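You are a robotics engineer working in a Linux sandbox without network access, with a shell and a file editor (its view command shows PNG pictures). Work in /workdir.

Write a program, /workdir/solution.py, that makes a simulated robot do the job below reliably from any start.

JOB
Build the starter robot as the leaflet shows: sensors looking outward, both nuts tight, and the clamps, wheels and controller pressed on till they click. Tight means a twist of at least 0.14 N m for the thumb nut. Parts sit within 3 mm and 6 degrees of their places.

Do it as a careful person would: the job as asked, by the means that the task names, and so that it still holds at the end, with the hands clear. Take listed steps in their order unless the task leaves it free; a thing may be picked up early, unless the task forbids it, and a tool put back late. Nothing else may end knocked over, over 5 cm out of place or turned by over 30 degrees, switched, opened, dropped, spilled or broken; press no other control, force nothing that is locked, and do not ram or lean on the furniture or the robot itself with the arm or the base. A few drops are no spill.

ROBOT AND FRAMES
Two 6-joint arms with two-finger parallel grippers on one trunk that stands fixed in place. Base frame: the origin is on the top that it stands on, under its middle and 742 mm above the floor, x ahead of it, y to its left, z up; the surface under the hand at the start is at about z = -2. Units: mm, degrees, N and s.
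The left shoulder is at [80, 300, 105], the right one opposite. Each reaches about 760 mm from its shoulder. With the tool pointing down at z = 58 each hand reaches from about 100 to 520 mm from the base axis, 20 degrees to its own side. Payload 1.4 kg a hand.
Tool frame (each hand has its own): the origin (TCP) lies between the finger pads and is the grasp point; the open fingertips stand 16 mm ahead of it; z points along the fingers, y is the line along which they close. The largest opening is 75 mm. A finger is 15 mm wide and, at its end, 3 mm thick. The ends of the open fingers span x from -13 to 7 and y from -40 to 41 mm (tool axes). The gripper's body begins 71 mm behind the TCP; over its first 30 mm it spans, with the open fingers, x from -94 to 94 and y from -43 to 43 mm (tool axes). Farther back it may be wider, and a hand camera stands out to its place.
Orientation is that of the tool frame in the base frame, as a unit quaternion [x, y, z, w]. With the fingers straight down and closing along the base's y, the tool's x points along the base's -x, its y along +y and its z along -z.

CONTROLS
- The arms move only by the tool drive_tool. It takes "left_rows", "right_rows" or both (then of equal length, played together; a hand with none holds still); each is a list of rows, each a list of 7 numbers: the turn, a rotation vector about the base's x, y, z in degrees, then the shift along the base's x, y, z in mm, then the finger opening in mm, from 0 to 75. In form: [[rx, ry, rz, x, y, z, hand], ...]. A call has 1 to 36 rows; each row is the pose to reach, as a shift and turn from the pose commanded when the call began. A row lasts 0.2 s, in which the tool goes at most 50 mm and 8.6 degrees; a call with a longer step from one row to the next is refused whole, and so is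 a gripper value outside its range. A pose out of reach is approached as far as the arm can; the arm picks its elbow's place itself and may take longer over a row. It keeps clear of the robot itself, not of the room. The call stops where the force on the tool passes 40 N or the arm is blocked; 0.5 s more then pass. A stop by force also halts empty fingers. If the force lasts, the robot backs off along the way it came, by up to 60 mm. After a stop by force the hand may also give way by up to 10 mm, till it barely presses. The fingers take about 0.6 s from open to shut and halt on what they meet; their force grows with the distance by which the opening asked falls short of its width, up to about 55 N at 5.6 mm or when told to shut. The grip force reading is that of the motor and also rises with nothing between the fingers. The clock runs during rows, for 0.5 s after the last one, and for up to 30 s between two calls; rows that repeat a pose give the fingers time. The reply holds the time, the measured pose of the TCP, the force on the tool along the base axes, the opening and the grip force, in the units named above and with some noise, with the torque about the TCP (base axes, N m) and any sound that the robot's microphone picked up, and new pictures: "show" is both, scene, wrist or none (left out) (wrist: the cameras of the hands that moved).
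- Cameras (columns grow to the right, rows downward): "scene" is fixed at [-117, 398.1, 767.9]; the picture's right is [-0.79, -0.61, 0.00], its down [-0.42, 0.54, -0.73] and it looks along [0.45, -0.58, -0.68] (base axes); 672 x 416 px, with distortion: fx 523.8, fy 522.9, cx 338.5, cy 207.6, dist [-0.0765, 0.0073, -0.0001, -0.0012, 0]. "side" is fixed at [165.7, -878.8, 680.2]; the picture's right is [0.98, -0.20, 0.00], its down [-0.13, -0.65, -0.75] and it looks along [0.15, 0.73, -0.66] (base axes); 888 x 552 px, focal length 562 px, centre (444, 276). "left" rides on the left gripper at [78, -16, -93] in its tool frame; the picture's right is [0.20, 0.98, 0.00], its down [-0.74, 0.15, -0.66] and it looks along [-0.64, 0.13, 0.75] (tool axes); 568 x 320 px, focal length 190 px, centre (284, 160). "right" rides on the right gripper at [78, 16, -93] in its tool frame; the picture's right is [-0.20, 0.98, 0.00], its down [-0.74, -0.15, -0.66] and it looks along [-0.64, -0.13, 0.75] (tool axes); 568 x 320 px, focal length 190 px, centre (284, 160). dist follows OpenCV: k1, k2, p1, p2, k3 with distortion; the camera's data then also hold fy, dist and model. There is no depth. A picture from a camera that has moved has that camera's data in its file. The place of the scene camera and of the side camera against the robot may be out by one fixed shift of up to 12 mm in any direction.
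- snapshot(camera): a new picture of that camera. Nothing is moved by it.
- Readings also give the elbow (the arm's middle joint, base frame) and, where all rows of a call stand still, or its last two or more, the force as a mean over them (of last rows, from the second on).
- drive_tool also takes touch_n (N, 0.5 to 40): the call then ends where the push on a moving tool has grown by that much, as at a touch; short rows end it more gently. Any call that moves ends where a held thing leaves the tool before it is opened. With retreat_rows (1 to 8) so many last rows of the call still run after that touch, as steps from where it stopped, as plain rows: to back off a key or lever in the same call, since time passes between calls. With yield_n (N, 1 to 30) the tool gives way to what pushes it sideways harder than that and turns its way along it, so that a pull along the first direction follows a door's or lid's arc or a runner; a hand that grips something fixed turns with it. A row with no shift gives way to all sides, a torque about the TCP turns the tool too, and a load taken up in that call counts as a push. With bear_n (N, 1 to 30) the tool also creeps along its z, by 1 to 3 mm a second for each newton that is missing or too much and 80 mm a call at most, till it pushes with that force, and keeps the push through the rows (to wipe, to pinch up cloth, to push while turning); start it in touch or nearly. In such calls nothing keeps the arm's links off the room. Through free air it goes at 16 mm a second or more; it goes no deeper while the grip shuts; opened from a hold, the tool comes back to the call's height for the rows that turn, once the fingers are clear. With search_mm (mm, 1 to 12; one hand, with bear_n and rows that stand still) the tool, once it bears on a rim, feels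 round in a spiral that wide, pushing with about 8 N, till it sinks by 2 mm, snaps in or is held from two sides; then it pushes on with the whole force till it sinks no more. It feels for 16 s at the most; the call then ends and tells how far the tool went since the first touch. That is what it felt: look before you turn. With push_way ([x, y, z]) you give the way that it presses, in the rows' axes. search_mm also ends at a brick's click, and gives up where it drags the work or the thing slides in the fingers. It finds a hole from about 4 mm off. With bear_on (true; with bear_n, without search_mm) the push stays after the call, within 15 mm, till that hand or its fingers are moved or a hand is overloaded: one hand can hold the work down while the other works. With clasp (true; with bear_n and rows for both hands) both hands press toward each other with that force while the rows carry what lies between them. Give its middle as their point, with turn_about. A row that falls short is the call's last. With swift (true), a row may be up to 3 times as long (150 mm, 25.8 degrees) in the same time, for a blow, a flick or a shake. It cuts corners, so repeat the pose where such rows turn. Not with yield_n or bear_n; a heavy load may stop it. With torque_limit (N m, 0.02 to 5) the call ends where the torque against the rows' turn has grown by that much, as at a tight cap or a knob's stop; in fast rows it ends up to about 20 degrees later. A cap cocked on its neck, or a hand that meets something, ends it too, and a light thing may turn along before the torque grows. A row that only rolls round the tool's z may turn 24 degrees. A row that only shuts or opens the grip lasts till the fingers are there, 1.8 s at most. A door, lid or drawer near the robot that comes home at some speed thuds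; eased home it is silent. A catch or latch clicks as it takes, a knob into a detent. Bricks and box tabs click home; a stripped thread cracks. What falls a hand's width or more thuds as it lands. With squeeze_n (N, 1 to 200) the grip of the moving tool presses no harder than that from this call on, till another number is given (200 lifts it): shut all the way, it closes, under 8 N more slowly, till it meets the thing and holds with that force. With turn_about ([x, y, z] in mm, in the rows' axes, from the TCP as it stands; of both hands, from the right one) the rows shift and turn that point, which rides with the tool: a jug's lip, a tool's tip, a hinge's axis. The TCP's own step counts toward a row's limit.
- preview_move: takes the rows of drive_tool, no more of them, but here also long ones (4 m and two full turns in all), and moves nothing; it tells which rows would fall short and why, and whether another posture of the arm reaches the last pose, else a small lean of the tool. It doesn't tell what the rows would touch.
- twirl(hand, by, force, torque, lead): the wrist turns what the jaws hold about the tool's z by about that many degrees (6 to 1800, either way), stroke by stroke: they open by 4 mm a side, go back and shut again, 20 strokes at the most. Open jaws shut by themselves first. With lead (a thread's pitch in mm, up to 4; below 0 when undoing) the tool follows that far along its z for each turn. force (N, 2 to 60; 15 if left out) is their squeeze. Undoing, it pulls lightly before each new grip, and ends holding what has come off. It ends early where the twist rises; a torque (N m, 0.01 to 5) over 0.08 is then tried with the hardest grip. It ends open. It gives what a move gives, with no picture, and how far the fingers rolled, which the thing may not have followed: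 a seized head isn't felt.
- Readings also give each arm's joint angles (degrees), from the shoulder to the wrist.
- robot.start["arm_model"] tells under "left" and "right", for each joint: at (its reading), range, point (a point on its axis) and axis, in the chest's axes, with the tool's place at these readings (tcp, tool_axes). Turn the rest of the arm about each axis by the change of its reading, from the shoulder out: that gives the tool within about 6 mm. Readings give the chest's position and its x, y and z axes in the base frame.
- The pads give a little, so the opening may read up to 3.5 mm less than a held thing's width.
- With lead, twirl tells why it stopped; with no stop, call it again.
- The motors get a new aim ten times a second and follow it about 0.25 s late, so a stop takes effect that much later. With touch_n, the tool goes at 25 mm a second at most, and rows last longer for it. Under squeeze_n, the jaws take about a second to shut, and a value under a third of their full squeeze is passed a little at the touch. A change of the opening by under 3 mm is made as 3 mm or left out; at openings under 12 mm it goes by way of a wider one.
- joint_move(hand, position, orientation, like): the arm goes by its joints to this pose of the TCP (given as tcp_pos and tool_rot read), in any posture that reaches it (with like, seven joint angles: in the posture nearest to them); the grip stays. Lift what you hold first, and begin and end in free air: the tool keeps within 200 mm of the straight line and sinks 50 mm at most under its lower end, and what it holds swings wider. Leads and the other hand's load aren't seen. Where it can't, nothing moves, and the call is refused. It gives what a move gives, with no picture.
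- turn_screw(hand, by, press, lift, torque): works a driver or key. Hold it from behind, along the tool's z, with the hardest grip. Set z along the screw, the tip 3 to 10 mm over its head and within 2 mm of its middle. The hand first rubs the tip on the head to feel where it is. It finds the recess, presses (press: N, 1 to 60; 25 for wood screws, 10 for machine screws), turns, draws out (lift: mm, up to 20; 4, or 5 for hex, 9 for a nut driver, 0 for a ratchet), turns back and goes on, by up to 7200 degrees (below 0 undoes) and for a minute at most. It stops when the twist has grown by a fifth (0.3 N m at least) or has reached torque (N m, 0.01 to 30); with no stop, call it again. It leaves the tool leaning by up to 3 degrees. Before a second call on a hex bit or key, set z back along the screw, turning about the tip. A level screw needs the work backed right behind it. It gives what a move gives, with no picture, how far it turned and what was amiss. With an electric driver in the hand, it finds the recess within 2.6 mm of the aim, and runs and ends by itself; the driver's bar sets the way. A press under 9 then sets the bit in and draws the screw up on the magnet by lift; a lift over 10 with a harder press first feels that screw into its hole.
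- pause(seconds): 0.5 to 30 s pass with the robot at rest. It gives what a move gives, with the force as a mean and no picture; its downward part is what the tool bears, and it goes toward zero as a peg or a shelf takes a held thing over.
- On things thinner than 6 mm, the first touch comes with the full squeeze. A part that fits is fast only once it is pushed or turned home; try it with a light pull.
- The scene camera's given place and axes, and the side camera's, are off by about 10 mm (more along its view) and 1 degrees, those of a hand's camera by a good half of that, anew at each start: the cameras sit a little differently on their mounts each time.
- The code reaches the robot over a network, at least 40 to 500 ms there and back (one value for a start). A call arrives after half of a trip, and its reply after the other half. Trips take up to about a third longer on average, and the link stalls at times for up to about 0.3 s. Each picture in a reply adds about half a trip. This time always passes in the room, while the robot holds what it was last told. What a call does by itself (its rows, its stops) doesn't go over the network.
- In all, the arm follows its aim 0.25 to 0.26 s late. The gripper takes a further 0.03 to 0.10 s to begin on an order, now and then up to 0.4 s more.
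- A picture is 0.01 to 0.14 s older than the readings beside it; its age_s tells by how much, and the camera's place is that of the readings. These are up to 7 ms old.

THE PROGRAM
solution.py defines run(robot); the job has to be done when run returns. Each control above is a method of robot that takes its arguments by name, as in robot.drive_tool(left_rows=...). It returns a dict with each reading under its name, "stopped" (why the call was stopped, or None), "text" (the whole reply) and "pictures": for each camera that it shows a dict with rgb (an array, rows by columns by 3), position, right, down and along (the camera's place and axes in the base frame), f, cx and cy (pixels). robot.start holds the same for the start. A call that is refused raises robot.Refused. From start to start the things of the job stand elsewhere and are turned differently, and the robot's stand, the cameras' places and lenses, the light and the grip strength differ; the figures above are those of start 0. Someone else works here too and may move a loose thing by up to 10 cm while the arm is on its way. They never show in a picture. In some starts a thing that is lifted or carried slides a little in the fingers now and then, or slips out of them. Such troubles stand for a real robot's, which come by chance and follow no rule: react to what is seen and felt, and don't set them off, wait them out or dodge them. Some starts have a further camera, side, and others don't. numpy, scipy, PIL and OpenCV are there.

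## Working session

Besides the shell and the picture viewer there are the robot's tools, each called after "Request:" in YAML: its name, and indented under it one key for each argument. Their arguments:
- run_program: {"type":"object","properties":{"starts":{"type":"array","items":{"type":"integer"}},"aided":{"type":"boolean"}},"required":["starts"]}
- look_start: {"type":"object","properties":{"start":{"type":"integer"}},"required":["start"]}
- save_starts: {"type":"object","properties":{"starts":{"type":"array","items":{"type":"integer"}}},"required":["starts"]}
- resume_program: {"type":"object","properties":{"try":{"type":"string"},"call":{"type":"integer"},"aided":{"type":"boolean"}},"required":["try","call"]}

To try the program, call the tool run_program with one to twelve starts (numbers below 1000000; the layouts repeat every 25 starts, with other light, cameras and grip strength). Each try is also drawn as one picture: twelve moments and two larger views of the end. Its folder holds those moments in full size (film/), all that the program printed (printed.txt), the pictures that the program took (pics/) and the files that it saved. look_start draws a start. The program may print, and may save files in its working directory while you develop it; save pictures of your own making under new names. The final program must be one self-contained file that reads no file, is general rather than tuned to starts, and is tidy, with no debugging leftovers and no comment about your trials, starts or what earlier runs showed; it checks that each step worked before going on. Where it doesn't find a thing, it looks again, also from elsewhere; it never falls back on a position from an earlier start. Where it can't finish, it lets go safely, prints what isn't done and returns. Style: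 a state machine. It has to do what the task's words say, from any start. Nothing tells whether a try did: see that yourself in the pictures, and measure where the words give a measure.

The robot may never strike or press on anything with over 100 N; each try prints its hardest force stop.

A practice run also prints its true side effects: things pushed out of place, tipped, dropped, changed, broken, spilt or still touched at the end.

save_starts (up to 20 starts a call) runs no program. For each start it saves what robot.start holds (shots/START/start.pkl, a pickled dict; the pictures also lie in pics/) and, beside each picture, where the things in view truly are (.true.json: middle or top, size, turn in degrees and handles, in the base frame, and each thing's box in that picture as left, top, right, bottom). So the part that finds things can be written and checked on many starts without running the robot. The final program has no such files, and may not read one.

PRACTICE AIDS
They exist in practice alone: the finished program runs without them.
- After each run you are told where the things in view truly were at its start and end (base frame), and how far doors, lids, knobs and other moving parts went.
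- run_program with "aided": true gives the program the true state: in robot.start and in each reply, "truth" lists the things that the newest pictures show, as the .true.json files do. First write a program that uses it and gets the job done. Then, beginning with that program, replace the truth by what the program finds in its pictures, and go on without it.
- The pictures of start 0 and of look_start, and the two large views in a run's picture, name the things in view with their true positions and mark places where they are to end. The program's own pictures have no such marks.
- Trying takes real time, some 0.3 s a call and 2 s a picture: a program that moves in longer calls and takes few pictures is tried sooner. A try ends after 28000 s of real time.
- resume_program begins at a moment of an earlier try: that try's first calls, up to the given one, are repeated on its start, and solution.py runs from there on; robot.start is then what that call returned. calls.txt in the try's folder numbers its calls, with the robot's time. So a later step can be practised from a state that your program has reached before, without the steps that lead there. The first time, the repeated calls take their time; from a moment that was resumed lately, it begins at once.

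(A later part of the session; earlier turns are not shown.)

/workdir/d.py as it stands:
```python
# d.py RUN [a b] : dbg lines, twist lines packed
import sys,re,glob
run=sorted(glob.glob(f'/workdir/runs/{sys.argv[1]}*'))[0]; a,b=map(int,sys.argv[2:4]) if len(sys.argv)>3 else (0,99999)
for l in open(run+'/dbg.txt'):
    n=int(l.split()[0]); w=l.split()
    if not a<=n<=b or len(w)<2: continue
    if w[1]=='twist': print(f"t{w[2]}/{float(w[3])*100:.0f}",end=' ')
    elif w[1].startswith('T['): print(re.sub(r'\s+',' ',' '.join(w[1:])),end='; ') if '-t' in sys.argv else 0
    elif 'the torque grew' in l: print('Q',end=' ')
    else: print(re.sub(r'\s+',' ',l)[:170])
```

Request:
run_program:
  starts: [89,90,91,92,93,94,95,96,97,98,100,124]
  aided: true

```text
start 89: the program ran to its end; ended at 2623 s after 1111 calls; force stops 0; side effects: none; picture: runs/057_start89/film.png
truly, at the start (base frame, mm): robot chassis middle [435.0, -100.0, 21.0], turned 160.0 degrees; square motor middle [170.0, -178.0, 4.0], turned 159.0 degrees; square motor middle [234.0, -246.0, 4.0], turned 171.0 degrees; spacer middle [323.0, -42.0, 8.0], turned 74.0 degrees; spacer middle [337.0, 53.0, 8.0], turned 84.0 degrees; spacer middle [313.0, -120.0, 8.0], turned -51.0 degrees; spacer middle [688.0, -196.0, 8.0], turned -159.0 degrees; deck board middle [230.0, 33.0, 13.0], turned -35.0 degrees; yellow battery middle [187.0, -106.0, 4.0], turned -116.0 degrees; wall sensor middle [530.0, -303.0, 10.0], turned -62.0 degrees; wall sensor middle [383.0, -242.0, 10.0], turned -131.0 degrees; motor clamp middle [413.0, 37.0, 3.0], turned -96.0 degrees; drive wheel middle [138.0, -12.0, 20.0], turned -69.0 degrees; thumb nut middle [325.0, -250.0, 4.0], turned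 -108.0 degrees; motor clamp middle [282.0, -339.0, 3.0], turned -52.0 degrees; drive wheel middle [441.0, -260.0, 20.0], turned -47.0 degrees
truly, at the end (base frame, mm): robot chassis middle [314.0, -203.0, 21.0], turned -171.0 degrees; square motor middle [287.0, -235.0, 16.0], turned -167.0 degrees; square motor middle [349.0, -225.0, 16.0], turned -177.0 degrees; spacer middle [290.0, -213.0, 20.0], turned -172.0 degrees; spacer middle [341.0, -205.0, 20.0], turned 152.0 degrees; spacer middle [354.0, -245.0, 20.0], turned -106.0 degrees; spacer middle [289.0, -255.0, 20.0], turned -91.0 degrees; deck board middle [319.0, -229.0, 37.0], turned -171.0 degrees; yellow battery middle [311.0, -185.0, 16.0], turned -171.0 degrees; wall sensor middle [306.0, -149.0, 22.0], turned -171.0 degrees; wall sensor middle [274.0, -164.0, 22.0], turned -126.0 degrees; wall sensor middle [340.0, -154.0, 23.0], turned 145.0 degrees; motor clamp middle [342.0, -226.0, 18.0], turned -170.0 degrees; drive wheel middle [371.0, -222.0, 16.0], turned -64.0 degrees; thumb nut middle [289.0, -256.0, 42.0], turned -179.0 degrees; motor clamp middle [295.0, -233.0, 18.0], turned 10.0 degrees
The starter robot is built.
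home 18 of 18 calls 1111

start 90: the program ran to its end; ended at 1933 s after 975 calls; force stops 0; side effects: none; picture: runs/057_start90/film.png
truly, at the start (base frame, mm): robot chassis middle [338.0, 32.0, 18.0], turned -118.0 degrees; square motor middle [244.0, -110.0, 2.0], turned 155.0 degrees; square motor middle [391.0, -95.0, 2.0], turned 109.0 degrees; spacer middle [318.0, 195.0, 6.0], turned 124.0 degrees; spacer middle [251.0, -271.0, 6.0], turned -79.0 degrees; spacer middle [198.0, 44.0, 6.0], turned -119.0 degrees; spacer middle [233.0, -26.0, 6.0], turned -1.0 degrees; deck board middle [209.0, 140.0, 11.0], turned -37.0 degrees; yellow battery middle [146.0, -29.0, 1.0], turned 95.0 degrees; wall sensor middle [528.0, -94.0, 8.0], turned -171.0 degrees; wall sensor middle [267.0, -229.0, 8.0], turned -161.0 degrees; wall sensor middle [639.0, -196.0, 8.0], turned 27.0 degrees; motor clamp middle [269.0, 175.0, 1.0], turned -36.0 degrees; drive wheel middle [177.0, -86.0, 18.0], turned -50.0 degrees; thumb nut middle [422.0, -41.0, 1.0], turned 78.0 degrees; motor clamp middle [172.0, -158.0, 1.0], turned -128.0 degrees
truly, at the end (base frame, mm): robot chassis middle [308.0, -57.0, 18.0], turned -178.0 degrees; square motor middle [340.0, -84.0, 14.0], turned -2.0 degrees; square motor middle [277.0, -86.0, 14.0], turned 160.0 degrees; spacer middle [334.0, -63.0, 18.0], turned 132.0 degrees; spacer middle [276.0, -107.0, 18.0], turned -174.0 degrees; spacer middle [282.0, -65.0, 18.0], turned -8.0 degrees; spacer middle [342.0, -105.0, 18.0], turned -114.0 degrees; deck board middle [308.0, -85.0, 35.0], turned -178.0 degrees; yellow battery middle [307.0, -40.0, 13.0], turned 2.0 degrees; wall sensor middle [273.0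, -14.0, 20.0], turned -134.0 degrees; wall sensor middle [306.0, -3.0, 20.0], turned -178.0 degrees; wall sensor middle [340.0, -12.0, 20.0], turned 137.0 degrees; motor clamp middle [332.0, -84.0, 15.0], turned -178.0 degrees; drive wheel middle [254.0, -86.0, 14.0], turned -88.0 degrees; thumb nut middle [342.0, -105.0, 40.0], turned -140.0 degrees; motor clamp middle [284.0, -85.0, 15.0], turned -178.0 degrees
The starter robot is built.
home 18 of 18 calls 975

start 91: the program ran to its end; ended at 2101 s after 991 calls; force stops 0; side effects: none; picture: runs/057_start91/film.png
truly, at the start (base frame, mm): robot chassis middle [336.0, 90.0, 17.0], turned -85.0 degrees; square motor middle [317.0, 220.0, 0.0], turned 95.0 degrees; square motor middle [209.0, -57.0, 0.0], turned 93.0 degrees; spacer middle [247.0, 77.0, 4.0], turned 98.0 degrees; spacer middle [342.0, -99.0, 4.0], turned -141.0 degrees; spacer middle [487.0, 23.0, 4.0], turned -92.0 degrees; spacer middle [262.0, 171.0, 4.0], turned -62.0 degrees; deck board middle [447.0, 355.0, 9.0], turned -111.0 degrees; yellow battery middle [286.0, 298.0, 0.0], turned 62.0 degrees; wall sensor middle [265.0, -219.0, 6.0], turned 90.0 degrees; wall sensor middle [236.0, 42.0, 6.0], turned -77.0 degrees; wall sensor middle [472.0, 79.0, 6.0], turned 82.0 degrees; motor clamp middle [307.0, -13.0, -1.0], turned -169.0 degrees; drive wheel middle [209.0, 258.0, 16.0], turned -74.0 degrees; thumb nut middle [450.0, -184.0, 0.0], turned 165.0 degrees; motor clamp middle [433.0, 68.0, -1.0], turned 165.0 degrees
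truly, at the end (base frame, mm): robot chassis middle [334.0, 99.0, 17.0], turned 7.0 degrees; square motor middle [299.0, 123.0, 12.0], turned -178.0 degrees; square motor middle [361.0, 130.0, 12.0], turned 79.0 degrees; spacer middle [361.0, 152.0, 16.0], turned -33.0 degrees; spacer middle [359.0, 109.0, 16.0], turned 93.0 degrees; spacer middle [307.0, 103.0, 16.0], turned -178.0 degrees; spacer middle [295.0, 144.0, 16.0], turned -166.0 degrees; deck board middle [331.0, 127.0, 33.0], turned 7.0 degrees; yellow battery middle [336.0, 81.0, 12.0], turned 7.0 degrees; wall sensor middle [306.0, 51.0, 18.0], turned -38.0 degrees; wall sensor middle [372.0, 59.0, 18.0], turned 51.0 degrees; wall sensor middle [340.0, 45.0, 18.0], turned 7.0 degrees; motor clamp middle [354.0, 129.0, 14.0], turned 5.0 degrees; drive wheel middle [384.0, 133.0, 12.0], turned 96.0 degrees; thumb nut middle [360.0, 151.0, 38.0], turned 117.0 degrees; motor clamp middle [306.0, 123.0, 14.0], turned 7.0 degrees
The starter robot is built.
home 18 of 18 calls 991

start 92: the program ran to its end; ended at 1295 s after 558 calls; force stops 0; side effects: none; picture: runs/057_start92/film.png
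truly, at the start (base frame, mm): robot chassis middle [262.0, 109.0, 21.0], turned 130.0 degrees; square motor middle [329.0, 241.0, 4.0], turned 56.0 degrees; square motor middle [103.0, 133.0, 4.0], turned 22.0 degrees; spacer middle [353.0, 198.0, 8.0], turned -26.0 degrees; spacer middle [388.0, 238.0, 8.0], turned -8.0 degrees; spacer middle [272.0, 272.0, 8.0], turned 88.0 degrees; spacer middle [350.0, 141.0, 8.0], turned 76.0 degrees; deck board middle [577.0, 182.0, 13.0], turned -143.0 degrees; yellow battery middle [406.0, 20.0, 4.0], turned -82.0 degrees; wall sensor middle [379.0, 170.0, 10.0], turned -97.0 degrees; wall sensor middle [5.0, -182.0, 10.0], turned -123.0 degrees; wall sensor middle [110.0, -35.0, 10.0], turned 97.0 degrees; motor clamp middle [226.0, -82.0, 3.0], turned -64.0 degrees; drive wheel middle [509.0, 236.0, 20.0], turned -132.0 degrees; thumb nut middle [497.0, 62.0, 4.0], turned -144.0 degrees; motor clamp middle [225.0, -16.0, 3.0], turned -49.0 degrees
truly, at the end (base frame, mm): robot chassis middle [258.0, 112.0, 21.0], turned 130.0 degrees; square motor middle [217.0, 118.0, 16.0], turned -176.0 degrees; square motor middle [257.0, 70.0, 16.0], turned -152.0 degrees; spacer middle [353.0, 198.0, 8.0], turned -26.0 degrees; spacer middle [388.0, 238.0, 8.0], turned -8.0 degrees; spacer middle [272.0, 272.0, 8.0], turned 88.0 degrees; spacer middle [350.0, 141.0, 8.0], turned 76.0 degrees; deck board middle [577.0, 182.0, 13.0], turned -143.0 degrees; yellow battery middle [272.0, 122.0, 16.0], turned -50.0 degrees; wall sensor middle [270.0, 165.0, 22.0], turned 175.0 degrees; wall sensor middle [391.0, 79.0, 3.0], turned 107.0 degrees; wall sensor middle [300.0, 146.0, 22.0], turned 130.0 degrees; motor clamp middle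 [222.0, 112.0, 18.0], turned 129.0 degrees; drive wheel middle [271.0, 52.0, 16.0], turned -140.0 degrees; thumb nut middle [497.0, 62.0, 4.0], turned -144.0 degrees; motor clamp middle [252.0, 75.0, 18.0], turned -50.0 degrees
Stopped because no hand can take the sensor. Not done: sensor, spacer, spacer, spacer, spacer, deck, nut, nut, controller.
home 9 of 18 calls 558

start 93: the program ran to its end; ended at 361 s after 59 calls; force stops 0; side effects: none; picture: runs/057_start93/film.png
truly, at the start (base frame, mm): robot chassis middle [754.0, -279.0, 24.0], turned -36.0 degrees; square motor middle [448.0, -91.0, 7.0], turned 147.0 degrees; square motor middle [565.0, -178.0, 7.0], turned -156.0 degrees; spacer middle [265.0, -203.0, 11.0], turned 87.0 degrees; spacer middle [664.0, -10.0, 11.0], turned -137.0 degrees; spacer middle [510.0, -252.0, 11.0], turned 32.0 degrees; spacer middle [363.0, -129.0, 11.0], turned 136.0 degrees; deck board middle [262.0, 30.0, 16.0], turned 4.0 degrees; yellow battery middle [418.0, 80.0, 7.0], turned -67.0 degrees; wall sensor middle [559.0, 52.0, 13.0], turned -131.0 degrees; wall sensor middle [733.0, 32.0, 13.0], turned -103.0 degrees; wall sensor middle [546.0, -52.0, 13.0], turned -6.0 degrees; motor clamp middle [298.0, 108.0, 6.0], turned -143.0 degrees; drive wheel middle [303.0, -126.0, 23.0], turned -7.0 degrees; thumb nut middle [521.0, -7.0, 7.0], turned -113.0 degrees; motor clamp middle [416.0, -28.0, 6.0], turned 166.0 degrees
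truly, at the end (base frame, mm): robot chassis middle [754.0, -279.0, 24.0], turned -36.0 degrees; square motor middle [448.0, -91.0, 7.0], turned 147.0 degrees; square motor middle [565.0, -178.0, 7.0], turned -156.0 degrees; spacer middle [265.0, -203.0, 11.0], turned 87.0 degrees; spacer middle [664.0, -10.0, 11.0], turned -137.0 degrees; spacer middle [510.0, -252.0, 11.0], turned 32.0 degrees; spacer middle [363.0, -129.0, 11.0], turned 136.0 degrees; deck board middle [262.0, 30.0, 16.0], turned 4.0 degrees; yellow battery middle [418.0, 80.0, 7.0], turned -67.0 degrees; wall sensor middle [559.0, 52.0, 13.0], turned -131.0 degrees; wall sensor middle [733.0, 32.0, 13.0], turned -103.0 degrees; wall sensor middle [546.0, -52.0, 13.0], turned -6.0 degrees; motor clamp middle [298.0, 108.0, 6.0], turned -143.0 degrees; drive wheel middle [303.0, -126.0, 23.0], turned -7.0 degrees; thumb nut middle [521.0, -7.0, 7.0], turned -113.0 degrees; motor clamp middle [416.0, -28.0, 6.0], turned 166.0 degrees
Stopped because no hand gets at the place of the motor. Not done: motor, motor, clamp, clamp, wheel, wheel, battery, sensor, sensor, sensor, spacer, spacer, spacer, spacer, deck, nut, nut, controller.
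home 0 of 18 calls 59

start 94: the program ran to its end; ended at 2520 s after 1248 calls; force stops 0; side effects: none; picture: runs/057_start94/film.png
truly, at the start (base frame, mm): robot chassis middle [309.0, 26.0, 16.0], turned 1.0 degrees; square motor middle [175.0, 63.0, -1.0], turned 77.0 degrees; square motor middle [391.0, -88.0, -1.0], turned 118.0 degrees; spacer middle [398.0, 91.0, 3.0], turned 81.0 degrees; spacer middle [471.0, -2.0, 3.0], turned 92.0 degrees; spacer middle [385.0, 289.0, 3.0], turned -94.0 degrees; spacer middle [237.0, 131.0, 3.0], turned 45.0 degrees; deck board middle [475.0, 257.0, 8.0], turned -101.0 degrees; yellow battery middle [335.0, 340.0, -1.0], turned -101.0 degrees; wall sensor middle [443.0, -148.0, 5.0], turned -36.0 degrees; wall sensor middle [509.0, -208.0, 5.0], turned 47.0 degrees; wall sensor middle [288.0, -267.0, 5.0], turned -152.0 degrees; motor clamp middle [386.0, 199.0, -2.0], turned -54.0 degrees; drive wheel middle [313.0, 220.0, 15.0], turned -73.0 degrees; thumb nut middle [405.0, 22.0, -1.0], turned 34.0 degrees; motor clamp middle [484.0, 155.0, -2.0], turned 35.0 degrees
truly, at the end (base frame, mm): robot chassis middle [303.0, 9.0, 16.0], turned -22.0 degrees; square motor middle [284.0, 46.0, 11.0], turned 154.0 degrees; square motor middle [342.0, 22.0, 11.0], turned 162.0 degrees; spacer middle [329.0, 5.0, 15.0], turned -6.0 degrees; spacer middle [291.0, 66.0, 15.0], turned 164.0 degrees; spacer middle [352.0, 41.0, 15.0], turned -40.0 degrees; spacer middle [281.0, 24.0, 15.0], turned 46.0 degrees; deck board middle [314.0, 33.0, 32.0], turned -22.0 degrees; yellow battery middle [296.0, -8.0, 12.0], turned 158.0 degrees; wall sensor middle [255.0, -19.0, 17.0], turned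 -68.0 degrees; wall sensor middle [282.0, -42.0, 17.0], turned -22.0 degrees; wall sensor middle [317.0, -45.0, 17.0], turned 23.0 degrees; motor clamp middle [291.0, 43.0, 13.0], turned 157.0 degrees; drive wheel middle [263.0, 54.0, 11.0], turned -112.0 degrees; thumb nut middle [352.0, 41.0, 37.0], turned -18.0 degrees; motor clamp middle [335.0, 25.0, 13.0], turned 158.0 degrees
The starter robot is built.
home 18 of 18 calls 1248

start 95: the program ran to its end; ended at 2159 s after 1009 calls; force stops 0; side effects: none; picture: runs/057_start95/film.png
truly, at the start (base frame, mm): robot chassis middle [371.0, 119.0, 17.0], turned -165.0 degrees; square motor middle [345.0, 272.0, 1.0], turned 45.0 degrees; square motor middle [196.0, 148.0, 1.0], turned 64.0 degrees; spacer middle [265.0, 222.0, 5.0], turned 76.0 degrees; spacer middle [269.0, 164.0, 5.0], turned 132.0 degrees; spacer middle [515.0, 346.0, 5.0], turned 145.0 degrees; spacer middle [238.0, -186.0, 5.0], turned -143.0 degrees; deck board middle [510.0, 189.0, 10.0], turned -130.0 degrees; yellow battery middle [630.0, 265.0, 0.0], turned -7.0 degrees; wall sensor middle [141.0, -45.0, 7.0], turned -29.0 degrees; wall sensor middle [176.0, -182.0, 7.0], turned 145.0 degrees; wall sensor middle [267.0, 53.0, 7.0], turned -135.0 degrees; motor clamp middle [501.0, 56.0, 0.0], turned -158.0 degrees; drive wheel middle [451.0, 251.0, 17.0], turned -165.0 degrees; thumb nut middle [410.0, -23.0, 0.0], turned 161.0 degrees; motor clamp middle [330.0, -72.0, 0.0], turned 18.0 degrees
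truly, at the end (base frame, mm): robot chassis middle [351.0, 1.0, 17.0], turned -158.0 degrees; square motor middle [390.0, -13.0, 13.0], turned 17.0 degrees; square motor middle [331.0, -36.0, 13.0], turned 26.0 degrees; spacer middle [400.0, -32.0, 17.0], turned -33.0 degrees; spacer middle [338.0, -56.0, 17.0], turned 32.0 degrees; spacer middle [329.0, -14.0, 17.0], turned -48.0 degrees; deck board middle [361.0, -24.0, 34.0], turned -158.0 degrees; yellow battery middle [344.0, 17.0, 12.0], turned 22.0 degrees; wall sensor middle [365.0, 54.0, 19.0], turned 157.0 degrees; wall sensor middle [330.0, 52.0, 19.0], turned -158.0 degrees; wall sensor middle [303.0, 29.0, 19.0], turned -113.0 degrees; motor clamp middle [338.0, -34.0, 15.0], turned -158.0 degrees; drive wheel middle [310.0, -45.0, 13.0], turned -115.0 degrees; thumb nut middle [338.0, -56.0, 39.0], turned -51.0 degrees; motor clamp middle [383.0, -16.0, 15.0], turned -159.0 degrees; drive wheel middle [411.0, -5.0, 13.0], turned 162.0 degrees
The starter robot is built.
home 18 of 18 calls 1009

start 96: the program ran to its end; ended at 3268 s after 1573 calls; force stops 0; side effects: none; picture: runs/057_start96/film.png
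truly, at the start (base frame, mm): robot chassis middle [322.0, 91.0, 18.0], turned -133.0 degrees; square motor middle [289.0, 273.0, 1.0], turned 35.0 degrees; square motor middle [279.0, 4.0, 1.0], turned 80.0 degrees; spacer middle [362.0, 309.0, 5.0], turned 139.0 degrees; spacer middle [252.0, 41.0, 5.0], turned 108.0 degrees; spacer middle [390.0, -51.0, 5.0], turned 24.0 degrees; spacer middle [257.0, 298.0, 5.0], turned -36.0 degrees; deck board middle [581.0, 208.0, 10.0], turned -153.0 degrees; yellow battery middle [519.0, 107.0, 1.0], turned 76.0 degrees; wall sensor middle [387.0, 148.0, 7.0], turned -110.0 degrees; wall sensor middle [475.0, 189.0, 7.0], turned -166.0 degrees; wall sensor middle [104.0, 13.0, 7.0], turned -153.0 degrees; motor clamp middle [403.0, 215.0, 0.0], turned 102.0 degrees; drive wheel middle [490.0, 265.0, 17.0], turned -159.0 degrees; thumb nut middle [434.0, 122.0, 1.0], turned -27.0 degrees; motor clamp middle [269.0, 184.0, 0.0], turned -56.0 degrees
truly, at the end (base frame, mm): robot chassis middle [307.0, -2.0, 18.0], turned -146.0 degrees; square motor middle [348.0, -7.0, 13.0], turned 30.0 degrees; square motor middle [296.0, -43.0, 13.0], turned 38.0 degrees; spacer middle [307.0, -61.0, 17.0], turned 163.0 degrees; spacer middle [289.0, -23.0, 17.0], turned 104.0 degrees; spacer middle [362.0, -23.0, 17.0], turned -86.0 degrees; spacer middle [332.0, 7.0, 17.0], turned 57.0 degrees; deck board middle [323.0, -25.0, 34.0], turned -146.0 degrees; yellow battery middle [297.0, 12.0, 13.0], turned 34.0 degrees; wall sensor middle [254.0, 15.0, 19.0], turned -100.0 degrees; wall sensor middle [309.0, 53.0, 19.0], turned 169.0 degrees; wall sensor middle [276.0, 43.0, 19.0], turned -146.0 degrees; motor clamp middle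 [302.0, -39.0, 15.0], turned -144.0 degrees; drive wheel middle [367.0, 6.0, 13.0], turned -56.0 degrees; thumb nut middle [307.0, -61.0, 39.0], turned -23.0 degrees; motor clamp middle [342.0, -11.0, 15.0], turned -146.0 degrees
Stopped because the chassis is not where it was. Not done: nut, controller.
home 16 of 18 calls 1573

start 97: the program ran to its end; ended at 2686 s after 1180 calls; force stops 0; side effects: none; picture: runs/057_start97/film.png
truly, at the start (base frame, mm): robot chassis middle [255.0, 271.0, 21.0], turned 90.0 degrees; square motor middle [217.0, -48.0, 5.0], turned 121.0 degrees; square motor middle [318.0, -99.0, 5.0], turned 77.0 degrees; spacer middle [248.0, -152.0, 9.0], turned -12.0 degrees; spacer middle [474.0, -219.0, 9.0], turned 20.0 degrees; spacer middle [315.0, 35.0, 9.0], turned 100.0 degrees; spacer middle [337.0, -157.0, 9.0], turned -161.0 degrees; deck board middle [415.0, 228.0, 14.0], turned -100.0 degrees; yellow battery middle [482.0, 50.0, 4.0], turned 45.0 degrees; wall sensor middle [184.0, -216.0, 11.0], turned -52.0 degrees; wall sensor middle [444.0, -101.0, 11.0], turned -142.0 degrees; wall sensor middle [496.0, -177.0, 11.0], turned -34.0 degrees; motor clamp middle [320.0, 179.0, 4.0], turned 79.0 degrees; drive wheel middle [172.0, 126.0, 20.0], turned -109.0 degrees; thumb nut middle [425.0, 6.0, 4.0], turned -64.0 degrees; motor clamp middle [313.0, 108.0, 4.0], turned -30.0 degrees
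truly, at the end (base frame, mm): robot chassis middle [288.0, 167.0, 21.0], turned 9.0 degrees; square motor middle [315.0, 199.0, 17.0], turned 40.0 degrees; square motor middle [253.0, 189.0, 17.0], turned 4.0 degrees; spacer middle [262.0, 169.0, 21.0], turned -38.0 degrees; spacer middle [313.0, 220.0, 21.0], turned -69.0 degrees; spacer middle [248.0, 210.0, 21.0], turned -150.0 degrees; spacer middle [312.0, 177.0, 21.0], turned 142.0 degrees; deck board middle [284.0, 194.0, 38.0], turned 9.0 degrees; yellow battery middle [291.0, 149.0, 17.0], turned 9.0 degrees; wall sensor middle [328.0, 129.0, 23.0], turned 54.0 degrees; wall sensor middle [296.0, 113.0, 23.0], turned 9.0 degrees; wall sensor middle [262.0, 118.0, 23.0], turned -36.0 degrees; drive wheel middle [231.0, 186.0, 17.0], turned -83.0 degrees; thumb nut middle [248.0, 210.0, 42.0], turned -32.0 degrees; drive wheel middle [337.0, 202.0, 17.0], turned -81.0 degrees; thumb nut middle [313.0, 220.0, 42.0], turned 119.0 degrees
The starter robot is built.
home 18 of 18 calls 1180

start 98: the program ran to its end; ended at 2209 s after 1102 calls; force stops 0; side effects: none; picture: runs/057_start98/film.png
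truly, at the start (base frame, mm): robot chassis middle [385.0, 118.0, 19.0], turned 13.0 degrees; square motor middle [294.0, 103.0, 3.0], turned 90.0 degrees; square motor middle [381.0, -97.0, 3.0], turned 76.0 degrees; spacer middle [318.0, -106.0, 7.0], turned 14.0 degrees; spacer middle [152.0, -184.0, 7.0], turned -84.0 degrees; spacer middle [147.0, 182.0, 7.0], turned 44.0 degrees; spacer middle [491.0, 146.0, 7.0], turned 127.0 degrees; deck board middle [436.0, 280.0, 12.0], turned -119.0 degrees; yellow battery middle [157.0, 235.0, 2.0], turned 76.0 degrees; wall sensor middle [474.0, -60.0, 9.0], turned 13.0 degrees; wall sensor middle [364.0, -16.0, 9.0], turned -149.0 degrees; wall sensor middle [266.0, -165.0, 9.0], turned 117.0 degrees; motor clamp middle [287.0, -1.0, 2.0], turned 27.0 degrees; drive wheel middle [245.0, 130.0, 19.0], turned -114.0 degrees; thumb nut middle [96.0, -188.0, 2.0], turned -163.0 degrees; motor clamp middle [225.0, -158.0, 2.0], turned -144.0 degrees
truly, at the end (base frame, mm): robot chassis middle [376.0, 129.0, 19.0], turned -9.0 degrees; square motor middle [349.0, 161.0, 15.0], turned 90.0 degrees; square motor middle [411.0, 151.0, 15.0], turned 82.0 degrees; spacer middle [351.0, 140.0, 19.0], turned -46.0 degrees; spacer middle [351.0, 182.0, 19.0], turned -40.0 degrees; spacer middle [416.0, 171.0, 19.0], turned 119.0 degrees; spacer middle [402.0, 131.0, 19.0], turned 120.0 degrees; deck board middle [380.0, 157.0, 36.0], turned -9.0 degrees; yellow battery middle [372.0, 112.0, 14.0], turned -9.0 degrees; wall sensor middle [401.0, 80.0, 21.0], turned 36.0 degrees; wall sensor middle [336.0, 91.0, 21.0], turned -55.0 degrees; wall sensor middle [367.0, 75.0, 21.0], turned -10.0 degrees; motor clamp middle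 [357.0, 160.0, 16.0], turned -9.0 degrees; drive wheel middle [434.0, 148.0, 15.0], turned -94.0 degrees; thumb nut middle [351.0, 182.0, 41.0], turned -136.0 degrees; motor clamp middle [404.0, 152.0, 16.0], turned -9.0 degrees
The starter robot is built.
home 18 of 18 calls 1102

start 100: the program ran to its end; ended at 2433 s after 1418 calls; force stops 0; side effects: none; picture: runs/057_start100/film.png
truly, at the start (base frame, mm): robot chassis middle [287.0, -230.0, 21.0], turned -11.0 degrees; square motor middle [230.0, -117.0, 4.0], turned 81.0 degrees; square motor middle [390.0, -251.0, 4.0], turned 130.0 degrees; spacer middle [449.0, -366.0, 8.0], turned -177.0 degrees; spacer middle [372.0, -108.0, 8.0], turned 66.0 degrees; spacer middle [478.0, -399.0, 8.0], turned -19.0 degrees; spacer middle [212.0, -340.0, 8.0], turned -122.0 degrees; deck board middle [394.0, 23.0, 13.0], turned -83.0 degrees; yellow battery middle [284.0, 63.0, 4.0], turned -71.0 degrees; wall sensor middle [439.0, -129.0, 10.0], turned 120.0 degrees; wall sensor middle [439.0, -333.0, 10.0], turned -169.0 degrees; wall sensor middle [533.0, -442.0, 10.0], turned 174.0 degrees; motor clamp middle [414.0, 132.0, 3.0], turned 76.0 degrees; drive wheel middle [144.0, -90.0, 20.0], turned -120.0 degrees; thumb nut middle [339.0, -567.0, 4.0], turned -89.0 degrees; motor clamp middle [298.0, -332.0, 3.0], turned 75.0 degrees
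truly, at the end (base frame, mm): robot chassis middle [239.0, 52.0, 21.0], turned 19.0 degrees; square motor middle [260.0, 88.0, 16.0], turned -110.0 degrees; square motor middle [200.0, 68.0, 16.0], turned 15.0 degrees; spacer middle [255.0, 109.0, 20.0], turned 174.0 degrees; spacer middle [192.0, 87.0, 20.0], turned 70.0 degrees; spacer middle [212.0, 50.0, 20.0], turned -169.0 degrees; spacer middle [262.0, 67.0, 20.0], turned -160.0 degrees; deck board middle [229.0, 78.0, 37.0], turned 19.0 degrees; yellow battery middle [244.0, 36.0, 16.0], turned -162.0 degrees; wall sensor middle [285.0, 21.0, 22.0], turned 63.0 degrees; wall sensor middle [257.0, 1.0, 22.0], turned 18.0 degrees; wall sensor middle [221.0, 0.0, 22.0], turned -26.0 degrees; motor clamp middle [253.0, 86.0, 18.0], turned -160.0 degrees; drive wheel middle [179.0, 60.0, 16.0], turned 110.0 degrees; thumb nut middle [192.0, 87.0, 42.0], turned -21.0 degrees; motor clamp middle [207.0, 70.0, 18.0], turned 19.0 degrees
The starter robot is built.
home 18 of 18 calls 1418

start 124: the program ran to its end; ended at 2032 s after 406 calls; force stops 0; side effects: none; picture: runs/057_start124/film.png
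truly, at the start (base frame, mm): robot chassis middle [414.0, 24.0, 22.0], turned 42.0 degrees; square motor middle [406.0, 175.0, 5.0], turned 67.0 degrees; square motor middle [209.0, 93.0, 5.0], turned 38.0 degrees; spacer middle [295.0, 235.0, 9.0], turned -38.0 degrees; spacer middle [263.0, 118.0, 9.0], turned -115.0 degrees; spacer middle [302.0, 158.0, 9.0], turned -56.0 degrees; spacer middle [88.0, 161.0, 9.0], turned 5.0 degrees; deck board middle [611.0, 173.0, 14.0], turned -171.0 degrees; yellow battery middle [521.0, 337.0, 5.0], turned -10.0 degrees; wall sensor middle [90.0, -53.0, 11.0], turned -40.0 degrees; wall sensor middle [330.0, 130.0, 11.0], turned 178.0 degrees; wall sensor middle [303.0, -4.0, 11.0], turned -104.0 degrees; motor clamp middle [731.0, 176.0, 4.0], turned -97.0 degrees; drive wheel middle [435.0, 324.0, 21.0], turned -152.0 degrees; thumb nut middle [476.0, 192.0, 5.0], turned 87.0 degrees; motor clamp middle [301.0, -71.0, 4.0], turned 157.0 degrees
truly, at the end (base frame, mm): robot chassis middle [413.0, 24.0, 22.0], turned 41.0 degrees; square motor middle [419.0, 65.0, 17.0], turned -47.0 degrees; square motor middle [372.0, 24.0, 17.0], turned 122.0 degrees; spacer middle [295.0, 235.0, 9.0], turned -38.0 degrees; spacer middle [263.0, 118.0, 9.0], turned -115.0 degrees; spacer middle [302.0, 158.0, 9.0], turned -56.0 degrees; spacer middle [88.0, 161.0, 9.0], turned 5.0 degrees; deck board middle [611.0, 173.0, 14.0], turned -171.0 degrees; yellow battery middle [265.0, 36.0, 5.0], turned -90.0 degrees; wall sensor middle [90.0, -53.0, 11.0], turned -40.0 degrees; wall sensor middle [330.0, 130.0, 11.0], turned 178.0 degrees; wall sensor middle [303.0, -4.0, 11.0], turned -104.0 degrees; motor clamp middle [731.0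, 176.0, 4.0], turned -97.0 degrees; drive wheel middle [435.0, 324.0, 21.0], turned -152.0 degrees; thumb nut middle [476.0, 192.0, 5.0], turned 87.0 degrees; motor clamp middle [377.0, 29.0, 19.0], turned -141.0 degrees
Stopped because something lies where the clamp was to be put. Not done: clamp, wheel, wheel, battery, sensor, sensor, sensor, spacer, spacer, spacer, spacer, deck, nut, nut, controller.
home 3 of 18 calls 406
```

```bash
cd /workdir; python3 t_end.py '057_*' 2>&1 | cut -c1-330 | head -40
```

```text
057_start100 1419 | 622:deck does not go in 719:deck does not go in 823:deck does not go in 955:left arm did not arriv 967:left arm did not arriv 978:left arm did not arriv
057_start124 407 | 181:no clamp was found 219:no clamp was found 254:no clamp was found 290:no hand can take clamp 318:something lies where c 347:something lies where c 355:something lies where c 386:something lies where c 393:something lies where c
057_start89 1112 | 46:motor? 392:no hand can take senso 408:no hand can take senso 430:no hand can take senso 439:no hand can take senso 446:no hand can take senso 458:no hand can take senso 474:no hand can take senso 491:no hand can take senso
057_start90 976 | 147:clamp? 150:no hand can take clamp 275:no hand gets at place  548:no hand can take space
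057_start91 992 |
057_start92 559 | 379:sensor? 389:sensor? 422:no hand can take senso 438:no hand can take senso 453:no hand can take senso 467:no hand can take senso 474:no hand can take senso 488:no hand can take senso 503:no hand can take senso 515:no hand can take senso 523:no hand can take senso 539:no hand can take senso 555:no hand can ta
057_start93 60 | 59:no hand gets at place  59:chassis cannot be brou 59:no hand gets at place  59:chassis cannot be brou 59:no hand gets at place  59:chassis cannot be brou 59:no hand gets at place  59:no hand gets at place  59:no hand gets at place  59:no hand gets at place  59:no hand gets at place 
057_start94 1249 |
057_start95 1010 wheel[ 2.3 -0.3  0.3]/90 | 56:motor?
057_start96 1574 | 268:no hand gets at place  522:no hand gets at place  532:no hand can take space 614:something keeps finger 633:spacer? 657:something keeps finger 1016:fingers missed nut 1039:nut? 1141:nut does not go in 1229:nut does not go in 1261:nut? 1363:nut does not go in 1473:nut does not go in 1567:chassis?
057_start97 1181 | 241:wheel faces other way 372:wheel does not go in 385:wheel faces other way 1142:no hand can take contr
057_start98 1103 |
```

```bash
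cd /workdir && python3 d.py 057_start96 700 1270 | grep -v "twist\|^[0-9]* T\[" | cut -c1-135 | awk 'NR<=78'
```

```text
708 picked -0.9 [ 0.1 0.1 -0.1 1.7 -0.2 1. ] 
713 set 1.2 
715 release 9.0 0.4 
717 plan deck 0 left [310.7 247.8] [250.5 6.8] [0, 0] 
727 picked -0.9 [-0. 0.3 -0. -0.7 0.1 1.1] 
731 above [-0.1 -0.1 -0.1 0.2 -0.4 14.4] T[252, 38, 18]169/0 [ 0 -1 14]/0 
732 in [ 0.2 -0. 0.3 0.2 0.6 8.8] [ 1.3 -0.1 -0.5] T[252, 38, 18]169/0 [ 0 0 10]/0 
733 in [ 0.2 0.1 -0. 0.5 0.6 4.1] [ 0.4 0.1 -0.6] T[252, 38, 18]169/0 [1 0 4]/0 
734 in [ 0.3 0.2 0.1 0.2 1.1 -0.3] [-0.3 -1. 0.3] T[252, 38, 18]169/0 [0 0 0]/0 
735 in [ 0.4 0.3 -0.1 0.5 0.7 -0.7] [ 2.2 -0.9 4.6] T[252, 38, 18]169/0 [1 0 0]/1 
737 pushed [ 0.6 0.4 -0.2 0.6 0.6 -0.6] 6 T[252, 38, 18]169/0 [1 0 0]/1 
739 release 10.0 0.2 
740 fitted deck True -0.0 0.6 T[251, 38, 18]169/0 [1 0 0]/0 
740 plan nut 0 left [438.1 118.2] [212.1 -5.9] [0, 0] 
752 picked -1.3 [-0. -0. 0. -0.6 0.1 -0.8] 
758 above [-0.1 -0.2 -0. 0.7 0.2 13.3] T[251, 38, 18]169/0 [ 1 0 13]/0 
759 in [ 0.2 0. -0.1 -0.6 0. 8.5] [-0.5 -0.4 -0.7] T[251, 38, 18]169/0 [-1 -1 9]/0 
760 in [ 0.4 0.1 -0.8 0.7 0.7 6.2] [ 0.9 -0.4 0. ] T[252, 38, 18]170/0 [1 0 6]/1 
761 in [ 0.6 0.2 -0.8 0.5 0.6 4.9] [-0.4 -0.4 0.4] T[252, 38, 18]170/0 [0 0 5]/0 
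762 in [ 0.4 0.2 -0.9 0.5 0.7 4.4] [0.3 0.7 0.6] T[253, 38, 18]170/0 [0 0 5]/0 
764 release 10.0 -0.3 
765 fitted nut False 6.1 0.6 T[253, 38, 18]170/0 [0 0 5]/0 
765 brace ('left', 21) 64 
765 TROUBLE Awkward('the two hands have no room at the nut') [('fasten', 2734), ('screw_down', 2571)] 
765 slide right [ 0. 0. 15. 15. -15. 0.] 2 0 10 14 
774 release 4.699999999999999 0.4 
776 brace ('left', 15) 96 
t1/1 t1/2 t1/2 t1/2 t1/2 t1/4 t1/4 t1/2 t1/2 t1/4 t1/1 t1/1 t1/2 t1/2 t1/2 t1/4 t1/2 t1/2 t1/2 t1/2 t1/2 t1/2 t1/2 t6/3 t9/27 947 plan 
960 picked -1.3 [ 0. -0.1 0. -0.5 -0.2 0.3] 
964 above [-0.2 -0. 0.1 0.1 -0.2 13.7] T[265, 21, 18]-172/0 - 
965 in [-0.1 -0.3 0.4 -0.9 -0.9 9.9] [-0.1 0.4 1.5] T[265, 21, 18]-172/0 - 
966 in [-0.1 -0.2 0.2 -0.8 -0.7 9.8] [0.3 0. 3.9] T[265, 21, 18]-172/0 - 
970 wiggled [-1.4 0.3 0. -0.6 1.5 10. ] [0.6 0.7 4.2] T[265, 21, 18]-172/0 - 
971 in [-0.6 -0.1 0.1 -0.9 -0.2 10.1] [-1.2 -0.2 1.7] T[265, 21, 18]-172/0 - 
977 wiggled [-0.5 0.1 -0.2 4.8 7.2 4.5] [0.8 0.2 0. ] T[264, 17, 18]-175/0 - 
977 beside 
983 above [ 0.2 -0.1 0.3 0.1 -0.6 12.9] T[264, 13, 18]-175/0 - 
984 in [ 0.2 -0. 0.2 0.8 -0.5 8.3] [ 0. 0. -0.4] T[264, 13, 18]-175/0 - 
985 in [ 0.1 0.2 -0.2 1.1 -0.2 4.9] [0.4 1.1 2.2] T[264, 13, 18]-175/0 - 
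986 in [ 0.1 0.2 -0.1 1.1 -0.2 4.8] [0.9 0.1 3.1] T[264, 13, 18]-175/0 - 
988 release 10.0 -0.3 
989 fitted nut False 5.3 0.17 T[264, 13, 18]-175/0 - 
989 brace ('left', 22) 80 
1020 brace ('left', 23) 80 
1053 plan nut 1 right [308. -80.] [303.8 -34.8] [0, 0] 
1065 picked -1.3 [-0.1 0.1 0. -0. 0.4 1. ] 
1071 above [ 0.3 0. 0.3 0.2 0.3 12.8] T[265, 13, 18]-174/0 - 
1072 in [-0.2 0.1 0.3 -0.6 -0.6 9.6] [-0.1 0.3 1.1] T[265, 13, 18]-174/0 - 
1073 in [-0.3 0.1 0.3 -1. -0.3 9.3] [0.8 0.3 3.2] T[265, 13, 18]-174/0 - 
1076 wiggled [-1.2 0.4 0.2 -1.8 2.1 9.6] [-0.2 -0.5 1.3] T[265, 13, 18]-174/0 - 
1077 in [-0.8 0.4 -0.4 -2.1 1.6 9.9] [-0.5 0.5 1.7] T[265, 13, 18]-174/0 - 
1080 wiggled [-0.7 0.9 -0.6 -0. -0.6 10. ] [0.6 0.4 1.9] T[265, 14, 18]-174/0 - 
1081 in [-0.7 0.3 0.2 -0.1 -1.2 9.9] [ 0.3 -0.2 1.6] T[265, 14, 18]-174/0 - 
1084 above [-0.1 -0.1 -0.3 0.2 -0.3 14.2] T[265, 14, 18]-174/0 - 
1085 in [-0. 0.3 -0.4 -1.5 -0. 9.9] [1.8 0.4 2.9] T[265, 14, 18]-174/0 - 
1086 in [-0.1 0.4 -0.2 -1.6 -0. 10. ] [ 1.1 -0.2 2.9] T[265, 14, 18]-174/0 - 
1089 wiggled [-0.8 1.6 -0.2 0.4 -0.2 10. ] [0.8 0. 1.7] T[265, 14, 18]-174/0 - 
1090 in [-0.1 0.8 0. -0.6 -0.3 9.9] [-0.1 -1.2 1.7] T[265, 14, 18]-174/0 - 
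1093 wiggled [-0.7 0.9 0. -2.5 2.3 9.8] [-0.2 1.4 0.8] T[265, 14, 18]-174/0 - 
1094 in [-0.4 0.6 0.1 -1.2 0.4 9.8] [-0.8 -0.2 2.4] T[265, 14, 18]-174/0 - 
1099 above [ 0.1 -0.3 0.1 -0.8 -0.6 13.1] T[265, 14, 18]-174/0 - 
1100 in [ 0. -0.1 0.2 0.9 0.3 9.7] [-0.4 0.4 1. ] T[265, 14, 18]-174/0 - 
1101 in [-0.2 -0. 0.2 1. 0.4 9.4] [1.1 0.8 2.4] T[265, 14, 18]-174/0 - 
1104 wiggled [-0.1 -0.3 -0.1 -1.2 1.3 9.6] [-2.4 -0.9 1.5] T[265, 14, 18]-174/0 - 
1105 in [-0.3 0.1 -0.4 -0.3 0.2 9.9] [0.9 0.6 3.7] T[265, 14, 18]-174/0 - 
1108 wiggled [-0.2 -0.2 -0.4 -2.1 1.5 9.6] [-1.6 -0.5 1. ] T[265, 14, 18]-174/0 - 
1109 in [-0.5 0.4 -0.4 -0.3 0.3 10. ] [2. 1.4 3.3] T[265, 14, 18]-174/0 - 
1112 above [-0.1 0.2 -0. 0.9 1.3 14.4] T[265, 14, 18]-174/0 - 
1113 in [ 0. 0.2 0. 0.6 0.6 10. ] [ 0.1 -0.2 0. ] T[265, 14, 18]-174/0 - 
1114 in [-0.1 0.1 0.1 0.5 0.3 9.7] [-0.2 0. 1.5] T[265, 14, 18]-174/0 - 
1116 wiggled [-0.3 0.2 0.1 -1.8 2.1 9.6] [-0.2 0.5 0.9] T[265, 14, 18]-174/0 - 
1117 in [-0.4 0.3 0. -0.6 0.9 9.8] [1.7 0. 4. ] T[265, 14, 18]-174/0 - 
1119 wiggled [ 0.1 0.5 -0.1 0.6 -1. 10. ] [-0.7 -1.5 1.5] T[265, 14, 18]-174/0 - 
1120 in [-0.1 0.6 0.1 0.2 -0.7 10. ] [1.3 0.3 4.1] T[265, 14, 18]-174/0 - 
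1123 above [ 0.3 0.1 0. 0.2 -1.1 14.6] T[265, 14, 18]-174/0 - 
1124 in [-0.2 -0.1 0.3 0.2 -2.2 10. ] [0.6 0.5 1.3] T[265, 14, 18]-174/0 - 
1125 in [-0.3 -0.1 0.3 0.3 -2.1 9.8] [ 1.1 -0.2 3.4] T[265, 14, 18]-174/0 - 
1129 wiggled [-1.1 -0. 0.2 -3. 1.9 9.8] [2.5 1.8 4.1] T[265, 14, 18]-174/0 - 
```

```bash
cd /workdir && cat v.py | head -30; python3 v.py 057_start96 964 977 983 986 989 1071 && echo ok
```

```text
# v.py RUN [-s scale] [-c cols] [-b x0,y0,x1,y1] [-n (no overlay)] call...
from tl import *
import argparse
ap=argparse.ArgumentParser(); ap.add_argument('run'); ap.add_argument('calls',nargs='+'); ap.add_argument('-s',type=float,default=2.5); ap.add_argument('-c',type=int,default=2); ap.add_argument('-b',default='174,20,394,220'); ap.add_argument('-n',action='store_true')
a=ap.parse_args(); d,L=newlog(a.run); ims=[]; bx=(0,0,568,320) if a.b=='f' else tuple(map(int,a.b.split(',')))
for c in a.calls:
    n=int(c.rstrip('n')); lk=L[n][2].get('notes',{}).get('look')
    for h in L[n][2]['pictures']:
        if h not in HANDS: continue
        sc=[]
        if lk and lk[0]==h and not a.n and not c.endswith('n'): sc=[(KINDS[k].solid,P) for k,P,_ in lk[3] if k in KINDS]+[(fingers(lk[1]),inv(lk[2]))]
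        im=draw(getpic(d,L,n,h),sc,bx,a.s); cv2.putText(im,f'{n} '+(' '.join(f'{k[:4]}{v:.2f}' for k,_,v in lk[3] if v is not None) if lk else ''),(3,14),0,.45,(0,0,255),1); ims.append(im)
montage(ims,a.c,'/tmp/m.png')
ok
```

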